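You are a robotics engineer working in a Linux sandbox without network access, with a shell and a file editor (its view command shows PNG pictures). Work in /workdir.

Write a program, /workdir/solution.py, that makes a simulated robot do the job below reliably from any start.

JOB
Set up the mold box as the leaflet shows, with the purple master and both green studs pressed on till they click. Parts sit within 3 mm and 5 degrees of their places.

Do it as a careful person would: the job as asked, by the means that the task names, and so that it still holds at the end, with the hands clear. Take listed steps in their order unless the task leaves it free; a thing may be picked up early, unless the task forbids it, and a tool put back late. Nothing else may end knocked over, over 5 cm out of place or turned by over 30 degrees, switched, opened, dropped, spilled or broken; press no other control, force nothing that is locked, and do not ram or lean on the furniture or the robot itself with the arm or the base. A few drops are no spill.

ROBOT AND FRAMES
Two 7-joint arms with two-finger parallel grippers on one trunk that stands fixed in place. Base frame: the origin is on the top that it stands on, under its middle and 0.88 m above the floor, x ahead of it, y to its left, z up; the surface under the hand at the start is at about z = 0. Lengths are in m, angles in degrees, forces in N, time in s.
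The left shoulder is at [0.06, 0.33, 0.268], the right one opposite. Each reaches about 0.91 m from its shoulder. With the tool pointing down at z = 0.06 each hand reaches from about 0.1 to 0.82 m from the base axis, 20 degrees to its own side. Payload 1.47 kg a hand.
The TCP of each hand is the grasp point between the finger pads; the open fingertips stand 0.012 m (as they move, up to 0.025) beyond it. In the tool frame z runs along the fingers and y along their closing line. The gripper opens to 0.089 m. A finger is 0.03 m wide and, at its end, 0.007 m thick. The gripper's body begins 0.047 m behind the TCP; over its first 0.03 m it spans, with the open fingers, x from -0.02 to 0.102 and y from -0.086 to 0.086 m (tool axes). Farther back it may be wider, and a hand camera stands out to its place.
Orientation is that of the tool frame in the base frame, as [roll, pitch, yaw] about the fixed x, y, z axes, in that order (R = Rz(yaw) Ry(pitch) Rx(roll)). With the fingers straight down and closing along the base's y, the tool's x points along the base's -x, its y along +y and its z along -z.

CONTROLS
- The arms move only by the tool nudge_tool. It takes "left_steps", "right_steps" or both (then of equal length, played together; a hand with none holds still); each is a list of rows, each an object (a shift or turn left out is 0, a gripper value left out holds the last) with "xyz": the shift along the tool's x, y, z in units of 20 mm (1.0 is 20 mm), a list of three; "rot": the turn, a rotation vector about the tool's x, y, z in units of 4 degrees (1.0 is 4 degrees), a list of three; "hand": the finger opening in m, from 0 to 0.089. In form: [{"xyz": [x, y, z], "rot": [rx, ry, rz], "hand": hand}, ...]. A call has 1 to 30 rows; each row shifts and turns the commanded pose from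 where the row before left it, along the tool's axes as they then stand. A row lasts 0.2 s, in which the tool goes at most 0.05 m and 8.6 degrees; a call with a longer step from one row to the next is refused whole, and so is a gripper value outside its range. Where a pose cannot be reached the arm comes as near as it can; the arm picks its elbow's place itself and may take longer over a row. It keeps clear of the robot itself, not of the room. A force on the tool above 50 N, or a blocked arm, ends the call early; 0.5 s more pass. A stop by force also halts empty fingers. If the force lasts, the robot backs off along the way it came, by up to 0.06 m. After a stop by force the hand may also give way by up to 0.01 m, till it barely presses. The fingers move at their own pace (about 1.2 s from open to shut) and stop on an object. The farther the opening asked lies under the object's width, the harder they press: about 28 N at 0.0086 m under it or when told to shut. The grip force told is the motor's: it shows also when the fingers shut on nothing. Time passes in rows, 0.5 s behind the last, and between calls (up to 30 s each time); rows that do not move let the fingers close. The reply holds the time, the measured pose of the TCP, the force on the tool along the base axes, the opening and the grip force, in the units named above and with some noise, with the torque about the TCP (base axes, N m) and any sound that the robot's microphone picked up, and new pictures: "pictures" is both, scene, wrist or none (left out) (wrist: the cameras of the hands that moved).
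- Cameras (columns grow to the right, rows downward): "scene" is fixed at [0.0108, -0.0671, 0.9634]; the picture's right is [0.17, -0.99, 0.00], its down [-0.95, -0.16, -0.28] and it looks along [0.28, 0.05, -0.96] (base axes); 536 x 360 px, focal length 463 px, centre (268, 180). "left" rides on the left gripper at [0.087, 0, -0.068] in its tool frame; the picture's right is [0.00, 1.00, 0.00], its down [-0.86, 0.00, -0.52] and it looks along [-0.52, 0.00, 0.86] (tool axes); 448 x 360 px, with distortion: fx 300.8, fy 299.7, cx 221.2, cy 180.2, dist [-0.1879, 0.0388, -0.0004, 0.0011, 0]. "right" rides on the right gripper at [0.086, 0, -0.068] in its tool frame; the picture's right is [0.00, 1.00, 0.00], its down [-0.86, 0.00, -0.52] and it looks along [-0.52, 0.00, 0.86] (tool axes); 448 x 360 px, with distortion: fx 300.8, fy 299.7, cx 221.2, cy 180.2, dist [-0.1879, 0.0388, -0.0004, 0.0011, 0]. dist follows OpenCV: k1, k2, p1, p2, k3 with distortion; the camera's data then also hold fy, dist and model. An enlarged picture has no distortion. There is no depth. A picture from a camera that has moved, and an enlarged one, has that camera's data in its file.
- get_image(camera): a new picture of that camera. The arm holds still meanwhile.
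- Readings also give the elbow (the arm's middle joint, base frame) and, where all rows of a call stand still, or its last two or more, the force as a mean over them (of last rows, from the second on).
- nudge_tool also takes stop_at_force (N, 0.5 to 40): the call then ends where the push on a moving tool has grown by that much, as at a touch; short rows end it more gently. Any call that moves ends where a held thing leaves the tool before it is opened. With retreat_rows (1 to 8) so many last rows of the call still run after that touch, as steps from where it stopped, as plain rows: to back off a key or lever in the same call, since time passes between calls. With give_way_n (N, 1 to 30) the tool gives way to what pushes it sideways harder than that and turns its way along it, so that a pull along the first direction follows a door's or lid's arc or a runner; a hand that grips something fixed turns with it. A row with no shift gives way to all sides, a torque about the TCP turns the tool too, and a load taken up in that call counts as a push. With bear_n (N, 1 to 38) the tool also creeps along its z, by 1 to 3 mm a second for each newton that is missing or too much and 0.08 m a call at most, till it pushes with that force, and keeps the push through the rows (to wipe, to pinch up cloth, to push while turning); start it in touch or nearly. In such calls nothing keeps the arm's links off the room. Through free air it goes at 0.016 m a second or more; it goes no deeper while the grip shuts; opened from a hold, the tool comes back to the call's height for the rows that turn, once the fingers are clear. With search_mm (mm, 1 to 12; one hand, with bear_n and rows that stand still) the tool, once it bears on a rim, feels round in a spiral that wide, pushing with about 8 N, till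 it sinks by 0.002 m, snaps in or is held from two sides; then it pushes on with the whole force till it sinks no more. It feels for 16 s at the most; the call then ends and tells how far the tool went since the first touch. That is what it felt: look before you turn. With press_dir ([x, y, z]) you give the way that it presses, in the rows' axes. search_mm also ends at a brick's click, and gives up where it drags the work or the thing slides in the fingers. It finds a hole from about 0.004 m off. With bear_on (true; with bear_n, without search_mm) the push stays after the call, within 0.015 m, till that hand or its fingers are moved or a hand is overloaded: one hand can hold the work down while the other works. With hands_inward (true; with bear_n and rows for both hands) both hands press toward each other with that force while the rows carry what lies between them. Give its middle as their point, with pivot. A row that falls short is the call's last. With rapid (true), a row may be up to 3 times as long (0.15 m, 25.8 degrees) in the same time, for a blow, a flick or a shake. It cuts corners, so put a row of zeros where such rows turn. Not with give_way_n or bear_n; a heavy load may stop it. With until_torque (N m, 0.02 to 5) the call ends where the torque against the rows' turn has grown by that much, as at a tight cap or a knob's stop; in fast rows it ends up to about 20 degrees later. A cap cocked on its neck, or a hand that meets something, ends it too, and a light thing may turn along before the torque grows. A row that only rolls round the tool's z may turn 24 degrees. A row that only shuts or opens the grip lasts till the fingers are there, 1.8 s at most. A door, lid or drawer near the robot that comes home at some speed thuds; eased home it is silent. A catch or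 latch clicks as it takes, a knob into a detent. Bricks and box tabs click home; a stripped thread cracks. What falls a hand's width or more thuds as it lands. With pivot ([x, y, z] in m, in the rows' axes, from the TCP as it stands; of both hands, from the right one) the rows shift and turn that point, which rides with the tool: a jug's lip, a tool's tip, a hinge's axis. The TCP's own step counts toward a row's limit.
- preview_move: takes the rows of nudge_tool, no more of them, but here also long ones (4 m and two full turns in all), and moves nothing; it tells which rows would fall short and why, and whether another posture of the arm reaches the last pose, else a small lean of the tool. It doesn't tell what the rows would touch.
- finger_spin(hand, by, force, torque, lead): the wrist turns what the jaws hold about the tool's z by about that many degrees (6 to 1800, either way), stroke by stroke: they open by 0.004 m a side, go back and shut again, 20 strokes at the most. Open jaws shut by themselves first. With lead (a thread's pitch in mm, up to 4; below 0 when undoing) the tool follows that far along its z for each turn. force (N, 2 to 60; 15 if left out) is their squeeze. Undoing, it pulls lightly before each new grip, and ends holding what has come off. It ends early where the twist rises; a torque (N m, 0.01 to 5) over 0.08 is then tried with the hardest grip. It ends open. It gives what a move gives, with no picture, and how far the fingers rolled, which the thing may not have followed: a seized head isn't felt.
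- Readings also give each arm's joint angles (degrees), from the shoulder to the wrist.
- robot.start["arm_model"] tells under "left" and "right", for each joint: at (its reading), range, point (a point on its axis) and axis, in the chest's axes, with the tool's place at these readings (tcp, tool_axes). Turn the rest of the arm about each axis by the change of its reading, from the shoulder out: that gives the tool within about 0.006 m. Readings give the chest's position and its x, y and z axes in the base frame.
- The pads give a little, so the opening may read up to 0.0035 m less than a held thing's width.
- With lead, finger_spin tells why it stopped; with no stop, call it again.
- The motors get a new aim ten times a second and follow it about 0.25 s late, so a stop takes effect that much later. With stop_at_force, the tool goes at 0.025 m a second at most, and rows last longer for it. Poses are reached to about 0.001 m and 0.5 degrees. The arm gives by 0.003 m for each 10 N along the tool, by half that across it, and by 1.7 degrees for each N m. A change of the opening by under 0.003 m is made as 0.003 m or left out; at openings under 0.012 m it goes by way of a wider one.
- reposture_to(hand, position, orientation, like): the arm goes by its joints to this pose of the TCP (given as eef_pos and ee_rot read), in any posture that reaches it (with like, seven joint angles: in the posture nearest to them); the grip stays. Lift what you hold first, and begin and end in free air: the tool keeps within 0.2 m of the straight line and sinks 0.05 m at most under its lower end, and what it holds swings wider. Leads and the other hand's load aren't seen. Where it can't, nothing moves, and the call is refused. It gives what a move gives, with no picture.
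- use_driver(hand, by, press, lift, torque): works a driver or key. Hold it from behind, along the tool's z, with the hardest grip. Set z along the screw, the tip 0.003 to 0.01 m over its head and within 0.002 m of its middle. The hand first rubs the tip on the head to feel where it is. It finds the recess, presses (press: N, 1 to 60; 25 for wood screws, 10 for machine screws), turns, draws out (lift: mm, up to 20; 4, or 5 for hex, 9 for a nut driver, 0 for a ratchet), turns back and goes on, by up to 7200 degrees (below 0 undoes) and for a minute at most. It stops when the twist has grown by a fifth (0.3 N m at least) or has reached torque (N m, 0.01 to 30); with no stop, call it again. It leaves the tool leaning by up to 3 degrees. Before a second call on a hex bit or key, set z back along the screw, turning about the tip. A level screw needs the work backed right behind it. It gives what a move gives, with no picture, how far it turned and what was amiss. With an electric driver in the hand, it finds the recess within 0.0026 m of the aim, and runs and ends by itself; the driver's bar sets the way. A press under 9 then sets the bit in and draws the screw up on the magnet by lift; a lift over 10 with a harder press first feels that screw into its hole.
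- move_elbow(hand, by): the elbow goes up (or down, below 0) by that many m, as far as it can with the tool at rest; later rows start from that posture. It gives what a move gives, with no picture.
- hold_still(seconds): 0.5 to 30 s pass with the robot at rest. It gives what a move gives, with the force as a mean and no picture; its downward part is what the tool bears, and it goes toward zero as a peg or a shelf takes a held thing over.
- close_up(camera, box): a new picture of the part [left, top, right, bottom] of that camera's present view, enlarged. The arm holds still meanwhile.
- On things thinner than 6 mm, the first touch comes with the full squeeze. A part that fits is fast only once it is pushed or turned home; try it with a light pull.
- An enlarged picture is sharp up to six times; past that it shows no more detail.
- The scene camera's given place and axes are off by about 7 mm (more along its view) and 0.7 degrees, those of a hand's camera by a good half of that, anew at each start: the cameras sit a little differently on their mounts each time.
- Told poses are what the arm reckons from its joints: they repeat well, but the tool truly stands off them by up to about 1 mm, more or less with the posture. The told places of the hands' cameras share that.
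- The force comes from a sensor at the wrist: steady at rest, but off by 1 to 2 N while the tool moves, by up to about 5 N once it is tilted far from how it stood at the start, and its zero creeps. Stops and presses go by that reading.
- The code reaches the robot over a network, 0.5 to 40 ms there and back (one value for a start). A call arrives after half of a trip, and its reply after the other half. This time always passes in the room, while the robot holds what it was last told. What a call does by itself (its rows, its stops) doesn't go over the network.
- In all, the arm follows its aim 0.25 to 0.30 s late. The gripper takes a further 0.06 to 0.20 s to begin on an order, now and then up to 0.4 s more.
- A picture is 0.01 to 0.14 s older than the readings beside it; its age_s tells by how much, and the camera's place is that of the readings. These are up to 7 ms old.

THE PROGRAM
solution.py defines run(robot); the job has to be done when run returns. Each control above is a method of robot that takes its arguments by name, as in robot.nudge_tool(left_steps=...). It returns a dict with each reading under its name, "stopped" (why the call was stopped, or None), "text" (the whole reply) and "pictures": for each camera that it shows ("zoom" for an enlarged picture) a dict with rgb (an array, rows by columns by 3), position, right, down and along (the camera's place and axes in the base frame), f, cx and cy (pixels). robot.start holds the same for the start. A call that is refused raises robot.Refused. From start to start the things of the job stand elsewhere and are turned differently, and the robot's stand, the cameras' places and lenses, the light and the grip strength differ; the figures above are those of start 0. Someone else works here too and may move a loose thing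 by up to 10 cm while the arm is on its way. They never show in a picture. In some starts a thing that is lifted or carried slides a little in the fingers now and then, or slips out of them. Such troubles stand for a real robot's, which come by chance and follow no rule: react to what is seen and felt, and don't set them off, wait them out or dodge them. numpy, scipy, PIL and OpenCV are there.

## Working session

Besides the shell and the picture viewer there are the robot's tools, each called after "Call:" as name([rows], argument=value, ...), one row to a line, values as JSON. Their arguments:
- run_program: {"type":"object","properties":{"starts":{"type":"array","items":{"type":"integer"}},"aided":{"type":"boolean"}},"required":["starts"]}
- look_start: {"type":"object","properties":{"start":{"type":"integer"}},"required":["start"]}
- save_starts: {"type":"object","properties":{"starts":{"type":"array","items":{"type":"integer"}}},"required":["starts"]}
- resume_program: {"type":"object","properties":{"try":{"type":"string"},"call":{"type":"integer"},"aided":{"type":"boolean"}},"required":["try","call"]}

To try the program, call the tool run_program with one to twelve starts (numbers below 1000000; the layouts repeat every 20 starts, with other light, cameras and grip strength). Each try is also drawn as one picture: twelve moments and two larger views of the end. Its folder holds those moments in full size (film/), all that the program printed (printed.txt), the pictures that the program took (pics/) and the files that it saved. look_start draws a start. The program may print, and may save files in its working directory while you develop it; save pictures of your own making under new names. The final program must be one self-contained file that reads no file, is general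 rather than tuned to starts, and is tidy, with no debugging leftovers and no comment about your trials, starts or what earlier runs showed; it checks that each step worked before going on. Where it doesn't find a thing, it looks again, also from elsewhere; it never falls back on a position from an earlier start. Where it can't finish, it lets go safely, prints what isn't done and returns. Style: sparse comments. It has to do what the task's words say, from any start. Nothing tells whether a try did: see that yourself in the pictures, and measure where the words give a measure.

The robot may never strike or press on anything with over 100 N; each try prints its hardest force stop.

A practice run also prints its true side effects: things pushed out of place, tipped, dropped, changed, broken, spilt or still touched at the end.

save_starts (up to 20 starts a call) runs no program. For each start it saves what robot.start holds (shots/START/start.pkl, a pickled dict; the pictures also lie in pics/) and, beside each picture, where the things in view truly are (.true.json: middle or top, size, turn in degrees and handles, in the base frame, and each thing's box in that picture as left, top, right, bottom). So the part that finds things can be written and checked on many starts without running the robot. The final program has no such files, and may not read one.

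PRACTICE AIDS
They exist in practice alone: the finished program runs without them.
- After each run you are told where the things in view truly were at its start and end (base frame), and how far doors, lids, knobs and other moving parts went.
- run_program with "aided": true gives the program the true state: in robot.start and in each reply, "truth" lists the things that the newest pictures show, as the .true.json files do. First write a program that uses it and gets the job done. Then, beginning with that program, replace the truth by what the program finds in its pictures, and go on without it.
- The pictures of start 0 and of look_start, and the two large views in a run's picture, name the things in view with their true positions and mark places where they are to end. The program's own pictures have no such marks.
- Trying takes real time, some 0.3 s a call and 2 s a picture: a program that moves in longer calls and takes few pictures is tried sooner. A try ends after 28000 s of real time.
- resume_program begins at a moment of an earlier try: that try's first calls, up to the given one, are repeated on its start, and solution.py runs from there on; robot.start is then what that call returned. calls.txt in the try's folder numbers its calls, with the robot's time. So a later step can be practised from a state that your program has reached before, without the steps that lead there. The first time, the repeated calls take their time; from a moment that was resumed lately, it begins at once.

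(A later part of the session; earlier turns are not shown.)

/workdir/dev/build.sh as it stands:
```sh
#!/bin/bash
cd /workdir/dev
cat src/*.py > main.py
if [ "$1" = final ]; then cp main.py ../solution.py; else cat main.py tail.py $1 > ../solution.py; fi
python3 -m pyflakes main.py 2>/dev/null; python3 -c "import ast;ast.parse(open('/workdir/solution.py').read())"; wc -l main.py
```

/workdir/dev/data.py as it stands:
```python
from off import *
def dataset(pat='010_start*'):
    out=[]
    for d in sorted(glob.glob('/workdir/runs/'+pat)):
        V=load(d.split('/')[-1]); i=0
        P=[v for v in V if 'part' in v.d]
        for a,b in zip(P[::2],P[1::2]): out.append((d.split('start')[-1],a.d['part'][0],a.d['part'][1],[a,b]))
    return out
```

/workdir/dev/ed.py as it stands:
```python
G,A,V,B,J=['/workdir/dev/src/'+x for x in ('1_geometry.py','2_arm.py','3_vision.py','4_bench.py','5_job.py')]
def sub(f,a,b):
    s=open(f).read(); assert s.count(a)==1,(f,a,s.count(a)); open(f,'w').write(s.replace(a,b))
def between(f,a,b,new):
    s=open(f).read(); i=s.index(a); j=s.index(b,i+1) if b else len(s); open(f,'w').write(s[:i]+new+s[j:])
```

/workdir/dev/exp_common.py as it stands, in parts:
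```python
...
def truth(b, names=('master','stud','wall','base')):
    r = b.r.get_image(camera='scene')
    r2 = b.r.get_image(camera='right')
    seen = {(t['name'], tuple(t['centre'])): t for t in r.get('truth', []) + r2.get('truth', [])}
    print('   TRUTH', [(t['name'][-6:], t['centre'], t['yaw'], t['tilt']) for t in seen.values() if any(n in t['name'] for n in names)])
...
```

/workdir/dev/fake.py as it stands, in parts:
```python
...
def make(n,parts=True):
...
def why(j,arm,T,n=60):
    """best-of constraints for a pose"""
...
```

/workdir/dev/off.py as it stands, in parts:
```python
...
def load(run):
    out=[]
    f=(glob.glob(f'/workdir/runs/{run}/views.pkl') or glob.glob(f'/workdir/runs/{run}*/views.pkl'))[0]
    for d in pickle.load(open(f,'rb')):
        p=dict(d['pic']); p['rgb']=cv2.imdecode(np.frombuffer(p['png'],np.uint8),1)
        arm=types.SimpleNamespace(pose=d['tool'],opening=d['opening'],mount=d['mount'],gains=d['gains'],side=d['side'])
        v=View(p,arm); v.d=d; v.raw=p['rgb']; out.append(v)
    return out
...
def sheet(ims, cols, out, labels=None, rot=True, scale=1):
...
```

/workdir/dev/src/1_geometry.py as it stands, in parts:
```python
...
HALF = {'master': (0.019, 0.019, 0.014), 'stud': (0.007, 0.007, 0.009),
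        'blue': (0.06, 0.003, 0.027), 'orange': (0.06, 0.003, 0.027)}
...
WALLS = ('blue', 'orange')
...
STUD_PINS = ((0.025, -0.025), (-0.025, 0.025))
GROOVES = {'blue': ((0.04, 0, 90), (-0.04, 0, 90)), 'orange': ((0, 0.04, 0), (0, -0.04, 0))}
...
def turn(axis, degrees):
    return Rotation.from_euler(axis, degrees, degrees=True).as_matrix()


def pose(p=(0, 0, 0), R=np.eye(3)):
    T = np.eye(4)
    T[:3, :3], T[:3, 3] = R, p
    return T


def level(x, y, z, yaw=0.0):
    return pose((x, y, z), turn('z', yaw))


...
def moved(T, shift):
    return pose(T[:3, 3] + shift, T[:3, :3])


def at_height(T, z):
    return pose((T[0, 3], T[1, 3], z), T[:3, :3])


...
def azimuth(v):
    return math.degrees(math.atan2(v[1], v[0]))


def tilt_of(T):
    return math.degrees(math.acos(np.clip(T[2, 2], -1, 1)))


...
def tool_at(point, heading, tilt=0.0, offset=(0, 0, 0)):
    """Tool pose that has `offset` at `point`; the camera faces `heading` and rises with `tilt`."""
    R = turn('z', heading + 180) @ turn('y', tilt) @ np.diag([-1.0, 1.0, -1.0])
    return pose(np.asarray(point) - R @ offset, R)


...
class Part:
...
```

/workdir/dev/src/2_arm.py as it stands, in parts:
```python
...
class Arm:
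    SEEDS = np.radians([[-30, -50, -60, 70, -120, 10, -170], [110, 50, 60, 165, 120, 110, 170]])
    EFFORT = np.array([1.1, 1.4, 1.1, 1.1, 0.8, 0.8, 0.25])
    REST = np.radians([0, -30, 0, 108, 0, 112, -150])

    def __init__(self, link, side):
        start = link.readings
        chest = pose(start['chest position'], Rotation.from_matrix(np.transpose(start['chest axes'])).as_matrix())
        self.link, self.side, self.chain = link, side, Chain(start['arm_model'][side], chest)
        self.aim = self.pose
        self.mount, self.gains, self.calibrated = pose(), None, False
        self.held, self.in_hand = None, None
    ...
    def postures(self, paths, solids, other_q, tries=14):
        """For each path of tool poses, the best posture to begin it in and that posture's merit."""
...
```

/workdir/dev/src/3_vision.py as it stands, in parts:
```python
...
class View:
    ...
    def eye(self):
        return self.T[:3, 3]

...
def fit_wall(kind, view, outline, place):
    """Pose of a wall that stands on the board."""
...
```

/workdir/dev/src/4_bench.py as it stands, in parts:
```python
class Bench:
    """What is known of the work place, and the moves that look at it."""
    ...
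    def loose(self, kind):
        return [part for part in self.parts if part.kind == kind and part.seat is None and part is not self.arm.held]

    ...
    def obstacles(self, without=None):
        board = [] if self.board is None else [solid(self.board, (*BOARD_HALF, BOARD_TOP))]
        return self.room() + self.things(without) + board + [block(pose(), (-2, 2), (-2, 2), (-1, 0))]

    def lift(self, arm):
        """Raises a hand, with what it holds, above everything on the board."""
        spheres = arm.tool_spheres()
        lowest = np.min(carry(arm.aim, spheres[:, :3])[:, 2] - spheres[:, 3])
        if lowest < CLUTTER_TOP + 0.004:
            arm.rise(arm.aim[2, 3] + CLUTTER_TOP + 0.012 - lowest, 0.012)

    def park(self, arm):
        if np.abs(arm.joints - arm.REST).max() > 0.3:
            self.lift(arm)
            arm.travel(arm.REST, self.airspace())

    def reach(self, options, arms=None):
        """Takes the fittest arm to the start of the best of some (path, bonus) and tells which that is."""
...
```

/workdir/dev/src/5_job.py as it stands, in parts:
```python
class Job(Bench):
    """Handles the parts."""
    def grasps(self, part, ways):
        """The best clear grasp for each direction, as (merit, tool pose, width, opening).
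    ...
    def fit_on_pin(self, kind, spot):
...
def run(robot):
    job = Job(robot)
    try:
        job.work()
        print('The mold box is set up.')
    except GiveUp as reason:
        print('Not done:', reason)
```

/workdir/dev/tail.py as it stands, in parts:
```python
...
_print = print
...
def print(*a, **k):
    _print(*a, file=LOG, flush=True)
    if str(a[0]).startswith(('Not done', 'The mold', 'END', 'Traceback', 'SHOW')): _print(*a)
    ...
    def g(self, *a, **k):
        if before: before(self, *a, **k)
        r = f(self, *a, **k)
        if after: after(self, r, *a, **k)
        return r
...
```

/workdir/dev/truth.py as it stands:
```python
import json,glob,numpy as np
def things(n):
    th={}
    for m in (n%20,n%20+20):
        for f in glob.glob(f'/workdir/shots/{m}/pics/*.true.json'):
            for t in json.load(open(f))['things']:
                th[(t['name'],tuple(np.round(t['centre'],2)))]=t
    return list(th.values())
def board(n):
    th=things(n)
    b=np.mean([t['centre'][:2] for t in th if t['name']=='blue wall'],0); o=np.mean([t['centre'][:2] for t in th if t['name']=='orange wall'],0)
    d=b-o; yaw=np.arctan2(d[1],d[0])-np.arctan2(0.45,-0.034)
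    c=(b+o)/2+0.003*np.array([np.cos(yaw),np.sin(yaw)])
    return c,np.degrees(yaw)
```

```bash
cd /workdir/dev; cat >> fake.py <<'E'
def from_run(run,i=-1):
    d=pickle.load(open(f'/workdir/runs/{run}/views.pkl','rb'))[i]
    j=make(int(run.split('start')[1])%20); j.board,j.base=d['board'],d['base']; j.parts=[]
    for k,T,s in d['parts']:
        p=Part(k,T); p.seat=s; j.parts.append(p)
    return j
E
cat > t5.py <<'E'
from fake import *
j=from_run('017_start4'); print([(p.kind,p.p.round(3),p.seat is None) for p in j.parts], j.board[:2,3])
p=j.loose('orange')[0]
G=j.grasps(p,[(f,t,0,0) for f in (0,180) for t in (0,-18,18)]); print(len(G))
for a in j.arms:
    for k in range(3): print(a.side,a.postures([[at_height(g[1],0.159),g[1]] for g in G],j.obstacles(),a.REST)[1])
print(why(j,j.arms[0],at_height(G[0][1],0.159)))
E
python t5.py; tail -3 ../runs/017_start4/moves.txt | cut -c1-200
```

```text
[('stud', array([ 0.214, -0.081,  0.036]), False), ('stud', array([ 0.154, -0.118,  0.036]), False), ('orange', array([ 0.223, -0.108,  0.048]), False), ('orange', array([ 0.252, -0.265,  0.036]), True), ('blue', array([ 0.193, -0.06 ,  0.048]), False), ('blue', array([ 0.175, -0.138,  0.048]), False), ('master', array([ 0.184, -0.099,  0.041]), False)] [ 0.237 -0.01 ]
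4
left [-inf -inf -inf -inf]
left [-inf -inf -inf -inf]
left [-inf -inf -inf -inf]
right [-inf -inf -inf -inf]
right [-inf -inf -inf -inf]
right [-inf -inf -inf -inf]
left q [ 36.  46.  54.  80. -38.  73.  93.] margin 44 ease 0.065 room 0.076(sphere 16) across 0.028 own 0.407
358 reposture_to right [0.252, -0.2658, 0.1655] [-180.0, 0.2, -90.0] [-17.9, -67.4, 33.5, 167.9, 31.6, 77.7, 78.9] [-0.1, -0.2, 0.6] 0.016 [-18.0, -67.0, 34.0, 168.0, 32.0, 78.0, 79.0] None
360 reposture_to right [0.252, -0.2658, 0.1655] [-180.0, 0.2, -90.0] [-17.9, -67.4, 33.5, 167.9, 31.6, 77.7, 78.9] [-0.4, -0.2, 0.5] 0.016 [-18.0, -67.0, 34.0, 168.0, 32.0, 78.0, 79.0] None
362 reposture_to right [0.252, -0.2658, 0.1655] [-180.0, 0.2, -90.0] [-17.9, -67.4, 33.5, 167.9, 31.6, 77.7, 78.9] [-0.3, -0.2, 0.5] 0.016 [-18.0, -67.0, 34.0, 168.0, 32.0, 78.0, 79.0] None
```

```bash
cd /workdir/dev; cat > e.py <<'E'
from ed import *
sub(A,"REST = np.radians([0, -30, 0, 108, 0, 112, -150])","REST = np.radians([0, -40, 0, 80, 0, 100, -150])")
E
python e.py; ./build.sh; cat > sim.py <<'E'
from fake import *
import traceback,time
_slide=slide
def slide2(self,T,step=0.03,stop=None):
    up={2.5:0.012,3:0.005,7:0.005}.get(stop,0.004 if step==0.0015 else 0)
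    _slide(self,moved(T,(0,0,up))); return bool(up)
def grip2(self,w):
    if not w:
        j=self.job; p=min(j.parts,key=lambda p:np.linalg.norm(p.p-self.aim[:3,3]-0.02*self.aim[:3,2]))
        w=2*HALF[p.kind][1] if np.linalg.norm(p.p-self.aim[:3,3])<0.045 else 0.008
    self.link.readings=dict(self.link.readings); self.link.readings[self.side+'_grip_width']=w
Arm.slide,Arm.grip=slide2,grip2
class V:
    def hole_shade(s,p): return 0.5 if tilt_of(p.T)>90 else 1
def outline(self,part): main.TRUE=part.T; return V(),np.zeros((1,5)),part.p
Bench.outline=outline; main.fit_round=lambda *a:[(main.TRUE,0)]
Bench.refine=lambda s,p:None; Bench.measure_base=lambda s:True
def press(self,part,seat): self.lift(self.arm); part.T,part.seat=self.base@seat,seat
Job.press_home=press
LOG=[]
_lg=Job.let_go
def lg(self,spare):
    p=self.arm.held; _lg(self,spare); LOG.append(p.kind[0]+self.arm.side[0].upper())
    if p.kind not in WALLS:
        t=tilt_of(p.T); t=0 if t<40 else 90 if t<140 else 180
        b=p.bottom; p.T=pose(p.p,turn('yz',(t,azimuth(p.T[:3,2])))); p.T=moved(p.T,(0,0,b-p.bottom))
Job.let_go=lg
def whole(j):
    LOG.clear()
    for a in j.arms: a.job=j
    j.arm=j.arms[1]
    try:
        j.fit_on_pin('master',(0,0))
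        for s in STUD_PINS: j.fit_on_pin('stud',s)
        for k in WALLS:
            for g in GROOVES[k]: j.fit_wall(k,g)
        j.park(j.arm); return 'ok '+' '.join(LOG)
    except (Setback,GiveUp) as e:
        tb=traceback.extract_tb(e.__traceback__); f=e.__traceback__; part=None
        while f: part=f.tb_frame.f_locals.get('part',part); f=f.tb_next
        return 'FAIL %s %s %s %s'%(' '.join(LOG),e,[t.name for t in tb[1:]],part and (part.kind,part.p.round(3),round(tilt_of(part.T)),round(azimuth(part.T[:3,2]))))
def one(n): return n,whole(make(n))
if __name__=='__main__':
    from multiprocessing import Pool
    for r in Pool(2).imap(one,[int(a) for a in sys.argv[1:]] or range(20)): print(*r)
E
time OMP_NUM_THREADS=1 OPENBLAS_NUM_THREADS=1 python sim.py
```

```text
1360 main.py
0 ok mR sR sR sR sR bR bR oR oR
1 FAIL mR sR sL out of reach ['fit_on_pin', 'inspect', 'reach'] ('stud', array([0.176, 0.275, 0.016]), 90, 44)
2 ok sR mR sR sR sR sR bL bR oR oR
3 FAIL mL out of reach ['fit_on_pin', 'inspect', 'reach'] ('stud', array([0.227, 0.324, 0.016]), 90, 179)
4 FAIL mL mL out of reach ['fit_on_pin', 'relocate', 'pick', 'reach'] ('stud', array([ 0.26 , -0.173,  0.016]), 90, 34)
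5 ok mR sR sR sL sR sR sL bR bL oR oR
6 ok mR sR sR sR sL sL sL bL bR oR oR
7 ok mR sR sR sR sR sR bR bR oR oR
8 ok mR mR sR sR sR sR bR bR oR oR
9 ok mL sL sL sR sR sR bR bR oR oR
10 ok mL mL sR sL sR sR sR bR bR oR oR
11 ok mR sR sR sL sL sL bR bL oR oR
12 FAIL  out of reach ['fit_on_pin', 'inspect', 'reach'] ('master', array([ 0.182, -0.241,  0.023]), 0, 0)
13 ok mR sR sR sL sL bR bR oR oR
14 ok mR mR sR sL sR sR sL bR bL oR oR
15 ok mR sR sR sL sR bR bR oR oR
16 FAIL mR sR sR out of reach ['fit_on_pin', 'inspect', 'reach'] ('stud', array([0.229, 0.39 , 0.007]), 90, 78)
17 ok mR sL sL sR sL bR bL oR oR
18 FAIL mL sL sL out of reach ['fit_on_pin', 'inspect', 'reach'] ('stud', array([0.165, 0.243, 0.009]), 157, 180)
19 FAIL mR sR sR sL out of reach ['fit_on_pin', 'relocate', 'pick', 'reach'] ('stud', array([ 0.343, -0.113,  0.007]), 90, -65)
real	0m55.198s
user	1m27.616s
sys	0m1.893s
```

```bash
cd /workdir/dev; cat > probe.py <<'E'
def run(robot):
    j = Job(robot); j.board = level(0.273, 0.029, 0, -2)
    L, R = j.arms
    out = open('probe.txt', 'w')
    def toward(arm, P, target, heading, tilt=0):
        try: j.reach([([tool_at(P, heading, tilt)], 0)], [arm])
        except Setback as e:
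            _print('no', arm.side, P, heading, e, file=out); return
        for z in (P[2], 0.035):
            d = np.r_[np.array(target) - P[:2], 0]; n = np.linalg.norm(d); d /= n
            Rm = arm.aim[:3, :3].T
            rows = [{'xyz': (Rm @ [0, 0, z - P[2]] / 0.02).tolist()}] + [{'xyz': (Rm @ d * 0.005 / 0.02).tolist()}] * 29
            r = robot.preview_move(**{arm.side + '_steps': rows})
            _print(arm.side, 'from dist %.3f' % n, 'z', z, 'head', heading, np.degrees(arm.joints).round(), {k: v for k, v in r.items() if k not in ('text', 'pictures', 'truth')} if z == 9 else '', r['text'][:420], file=out, flush=True)
    for h in (0, 90, -90):
        toward(R, (0.28, -0.25, 0.125), (0.06, -0.33), h)
    for h in (0, 90):
        toward(L, (0.26, -0.26, 0.125), (0.06, -0.33), h)
    toward(L, (0.16, -0.15, 0.125), (0.06, -0.33), 60)
    toward(L, (0.2, 0.0, 0.125), (0, 0), 0)
    toward(L, (0.2, 0.0, 0.125), (0, 0), 90)
E
./build.sh probe.py
```

```text
1360 main.py
```

Call:
run_program(starts=[0], aided=true)

```text
start 0: the program ran to its end; ended at 42 s after 33 calls; force stops 0; side effects: none; picture: runs/018_start0/film.png
truly, at the start (base frame, m): grooved base middle [0.288, 0.028, 0.022], turned -92.0 degrees; blue wall middle [0.261, 0.284, 0.036], turned -2.0 degrees; orange wall middle [0.281, -0.166, 0.036], turned -2.0 degrees; blue wall middle [0.259, 0.224, 0.036], turned -2.0 degrees; orange wall middle [0.279, -0.226, 0.036], turned -2.0 degrees; paperweight master middle [0.179, -0.002, 0.023], turned -149.0 degrees; locating stud middle [0.21, 0.152, 0.016], turned 177.0 degrees; locating stud middle [0.341, -0.079, 0.016], turned -3.0 degrees; paint shaker rubber cup middle [0.453, 0.23, 0.082], slid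 to -0.0 (shut 0.0, open 0.004); paint shaker plug middle [0.673, 0.15, 0.24], turned -90.0 degrees; paint shaker middle [0.453, 0.23, 0.035], turned -90.0 degrees; paint shaker cord middle [0.627, 0.167, 0.062]; mold box leaflet middle [0.495, -0.06, 0.133], turned -90.0 degrees; resin stirrer head middle [0.396, 0.45, 0.299], slid to 0.0 (shut 0.0, open 0.11); ultraviolet lamp middle [0.418, -0.42, 0.048], turned -90.0 degrees; resin stirrer paddle middle [0.348, 0.45, 0.184], turned to 0.0 degrees (shut 0.0, open 360.0)
truly, at the end (base frame, m): grooved base middle [0.288, 0.028, 0.022], turned -92.0 degrees; blue wall middle [0.261, 0.284, 0.036], turned -2.0 degrees; orange wall middle [0.281, -0.166, 0.036], turned -2.0 degrees; blue wall middle [0.259, 0.224, 0.036], turned -2.0 degrees; orange wall middle [0.279, -0.226, 0.036], turned -2.0 degrees; paperweight master middle [0.179, -0.002, 0.023], turned -149.0 degrees; locating stud middle [0.341, -0.079, 0.016], turned -3.0 degrees; mold making board middle [0.273, 0.029, 0.01], turned -92.0 degrees; mold box leaflet middle [0.495, -0.06, 0.133], turned -90.0 degrees; ink bottle middle [0.568, -0.35, 0.578], turned -110.0 degrees; ink bottle middle [0.569, -0.304, 0.578], turned -58.0 degrees; ink bottle middle [0.565, -0.397, 0.578], turned -108.0 degrees; ink bottle middle [0.567, -0.252, 0.578], turned -100.0 degrees; ink bottle middle [0.567, -0.445, 0.578], turned -112.0 degrees; paint shaker rubber cup middle [0.453, 0.23, 0.082], slid to -0.0 (shut 0.0, open 0.004); ink bottle middle [0.566, -0.493, 0.578], turned -91.0 degrees
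truly, parts that move: paint shaker rubber cup slides from 0 (shut) to 4 (open) mm: -0 at the start, -0 to -0 on the way, -0 at the end; resin stirrer head slides from 0 (shut) to 110 (open) mm: 0 at the start, 0 to 0 on the way, 0 at the end; resin stirrer paddle turns from 0 (shut) to 360 (open) degrees: 0 at the start, 0 to 0 on the way, 0 at the end; ultraviolet lamp start button slides from 0 (shut) to 3 (open) mm: -0 at the start, -0 to -0 on the way, -0 at the end; ultraviolet lamp tray slides from 0 (shut) to 130 (open) mm: 0 at the start, 0 to 0 on the way, 0 at the end; resin bench first stack first drawer slides from 0 (shut) to 380 (open) mm: 0 at the start, 0 to 0 on the way, 0 at the end
```

```bash
cd /workdir/runs; cat 018_start0/probe.txt | cut -c1-480
```

```text
right from dist 0.234 z 0.125 head 0 [ 67. -60. -50. 167. -45.  69.  56.]  right hand would fall short: row 23, 24, 25, 26, 27, 28, 29, 30 (row 23: the arm would meet the robot's body; short by 0.005 m and 0.0 degrees; no clear posture reaches the last pose from here)
right from dist 0.234 z 0.035 head 0 [ 67. -60. -50. 167. -45.  69.  56.]  right hand would fall short: row 14, 15, 16, 17, 18, 19, 20, 21, 22, 23, 24, 25, 26, 27, 28, 29, 30 (row 14: joint 4 at its end (1 is at the shoulder); short by 0.005 m and 0.0 degrees; no clear posture reaches the last pose from here)
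right from dist 0.234 z 0.125 head 90 [ 73. -68. -55. 166. -51.  76. -28.]  right hand would fall short: row 19, 20, 21, 22, 23, 24, 25, 26, 27, 28, 29, 30 (row 19: the arm would meet the robot's body; short by 0.005 m and 0.0 degrees; no clear posture reaches the last pose from here)
right from dist 0.234 z 0.035 head 90 [ 73. -68. -55. 166. -51.  76. -28.]  right hand would fall short: row 14, 15, 16, 17, 18, 19, 20, 21, 22, 23, 24, 25, 26, 27, 28, 29, 30 (row 14: joint 4 at its end (1 is at the shoulder); short by 0.005 m and 0.0 degrees; no clear posture reaches the last pose from here)
right from dist 0.234 z 0.125 head -90 [ 68. -61. -51. 167. -46.  70. 147.]  right hand would fall short: row 19, 20, 21, 22, 23, 24, 25, 26, 27, 28, 29, 30 (row 19: the arm would meet the robot's body; short by 0.005 m and 0.0 degrees; no clear posture reaches the last pose from here)
right from dist 0.234 z 0.035 head -90 [ 68. -61. -51. 167. -46.  70. 147.]  right hand would fall short: row 14, 15, 16, 17, 18, 19, 20, 21, 22, 23, 24, 25, 26, 27, 28, 29, 30 (row 14: joint 4 at its end (1 is at the shoulder); short by 0.005 m and 0.0 degrees; no clear posture reaches the last pose from here)
left from dist 0.212 z 0.125 head 0 [ 57.  37.  19.  85. -13.  60.  79.]  left hand would fall short: row 19, 20, 21, 22, 23, 24, 25, 26, 27, 28, 29, 30 (row 19: the arm would meet the other arm; short by 0.003 m and 0.0 degrees; no clear posture reaches the last pose from here)
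left from dist 0.212 z 0.035 head 0 [ 57.  37.  19.  85. -13.  60.  79.]  left hand would fall short: row 19, 20, 21, 22, 23, 24, 25, 26, 27, 28, 29, 30 (row 19: the arm would meet the robot's body; short by 0.007 m and 0.0 degrees; no clear posture reaches the last pose from here)
left from dist 0.212 z 0.125 head 90 [ 70.  35.   2.  85.  -1.  60. 162.]  left hand would fall short: row 15, 16, 17, 18, 19, 20, 21, 22, 23, 24, 25, 26, 27, 28, 29, 30 (row 15: the arm would meet the other arm; short by 0.004 m and 0.0 degrees; no clear posture reaches the last pose from here)
left from dist 0.212 z 0.035 head 90 [ 70.  35.   2.  85.  -1.  60. 162.]  left hand would fall short: row 13, 14, 15, 16, 17, 18, 19, 20, 21, 22, 23, 24, 25, 26, 27, 28, 29, 30 (row 13: the arm would meet the robot's body; short by 0.005 m and 0.0 degrees; no clear posture reaches the last pose from here)
left from dist 0.206 z 0.125 head 60 [ 70.  11.   9. 121.  -3.  47. 140.]  left hand would fall short: row 9, 10, 11, 12, 13, 14, 15, 16, 17, 18, 19, 20, 21, 22, 23, 24, 25, 26, 27, 28, 29, 30 (row 9: the arm would meet the other arm; short by 0.005 m and 0.0 degrees; no clear posture reaches the last pose from here)
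left from dist 0.206 z 0.035 head 60 [ 70.  11.   9. 121.  -3.  47. 140.]  left hand would fall short: row 12, 13, 14, 15, 16, 17, 18, 19, 20, 21, 22, 23, 24, 25, 26, 27, 28, 29, 30 (row 12: the arm would meet the other arm; short by 0.004 m and 0.0 degrees; no clear posture reaches the last pose from here)
left from dist 0.200 z 0.125 head 0 [ 62. -12.   5. 149.   2.  44.  66.]  every row is in reach
left from dist 0.200 z 0.035 head 0 [ 62. -12.   5. 149.   2.  44.  66.]  left hand would fall short: row 28, 29, 30 (row 28: the arm would meet the robot's body; short by 0.006 m and 0.0 degrees; no clear posture reaches the last pose from here; it does with the tool turned by [-11.0, 11.0, 0.0] degrees about the base axes)
left from dist 0.200 z 0.125 head 90 [ 46. -13.  22. 148.   7.  44. 152.]  left hand would fall short: row 26, 27, 28, 29, 30 (row 26: the arm would meet the robot's body; short by 0.005 m and 0.0 degrees; no clear posture reaches the last pose from here)
left from dist 0.200 z 0.035 head 90 [ 46. -13.  22. 148.   7.  44. 152.]  left hand would fall short: row 19, 20, 21, 22, 23, 24, 25, 26, 27, 28, 29, 30 (row 19: the arm would meet the robot's body; short by 0.005 m and 0.0 degrees; no clear posture reaches the last pose from here)
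```

```bash
cd /workdir/dev; cat > t1.py <<'E'
from data import *
import truth
for n in range(20):
    c,yaw=truth.board(n); t=[t for t in truth.things(n) if t['name']=='mold box leaflet']
    if t: print(n,((np.array(t[0]['centre'][:2])-c)*1000).round(),t[0]['yaw'],t[0]['size'] if n==0 else '',t[0].get('tilt') if n==0 else '',end='; ')
V=load('010_start19')
ims=[v.raw for v in V if v.d.get('part') and v.d['part'][0]=='stud' and v.d['part'][1][0,3]>0.33]
W=[v for v in V if not v.d.get('part') and abs(v.eye[1]+0.1)<0.2]
sheet(ims+[W[-1].raw],3,'/workdir/v/a.png',rot=False)
E
python t1.py
```

```text
0 [222. -89.] -90.0 [0.42, 0.193, 0.265] 0; 1 [231. -73.] -91.0  ; 2 [223. -72.] -90.0  ; 3 [233. -60.] -88.0  ; 4 [251. -68.] -90.0  ; 5 [236. -74.] -89.0  ; 6 [238. -83.] -91.0  ; 7 [232. -63.] -88.0  ; 8 [226. -64.] -90.0  ; 9 [244. -70.] -92.0  ; 10 [242. -78.] -91.0  ; 11 [228. -69.] -89.0  ; 12 [250. -70.] -92.0  ; 13 [255. -86.] -87.0  ; 14 [248. -70.] -87.0  ; 15 [245. -62.] -88.0  ; 16 [225. -49.] -90.0  ; 17 [266. -67.] -89.0  ; 18 [220. -60.] -90.0  ; 19 [220. -60.] -90.0  ; 
```

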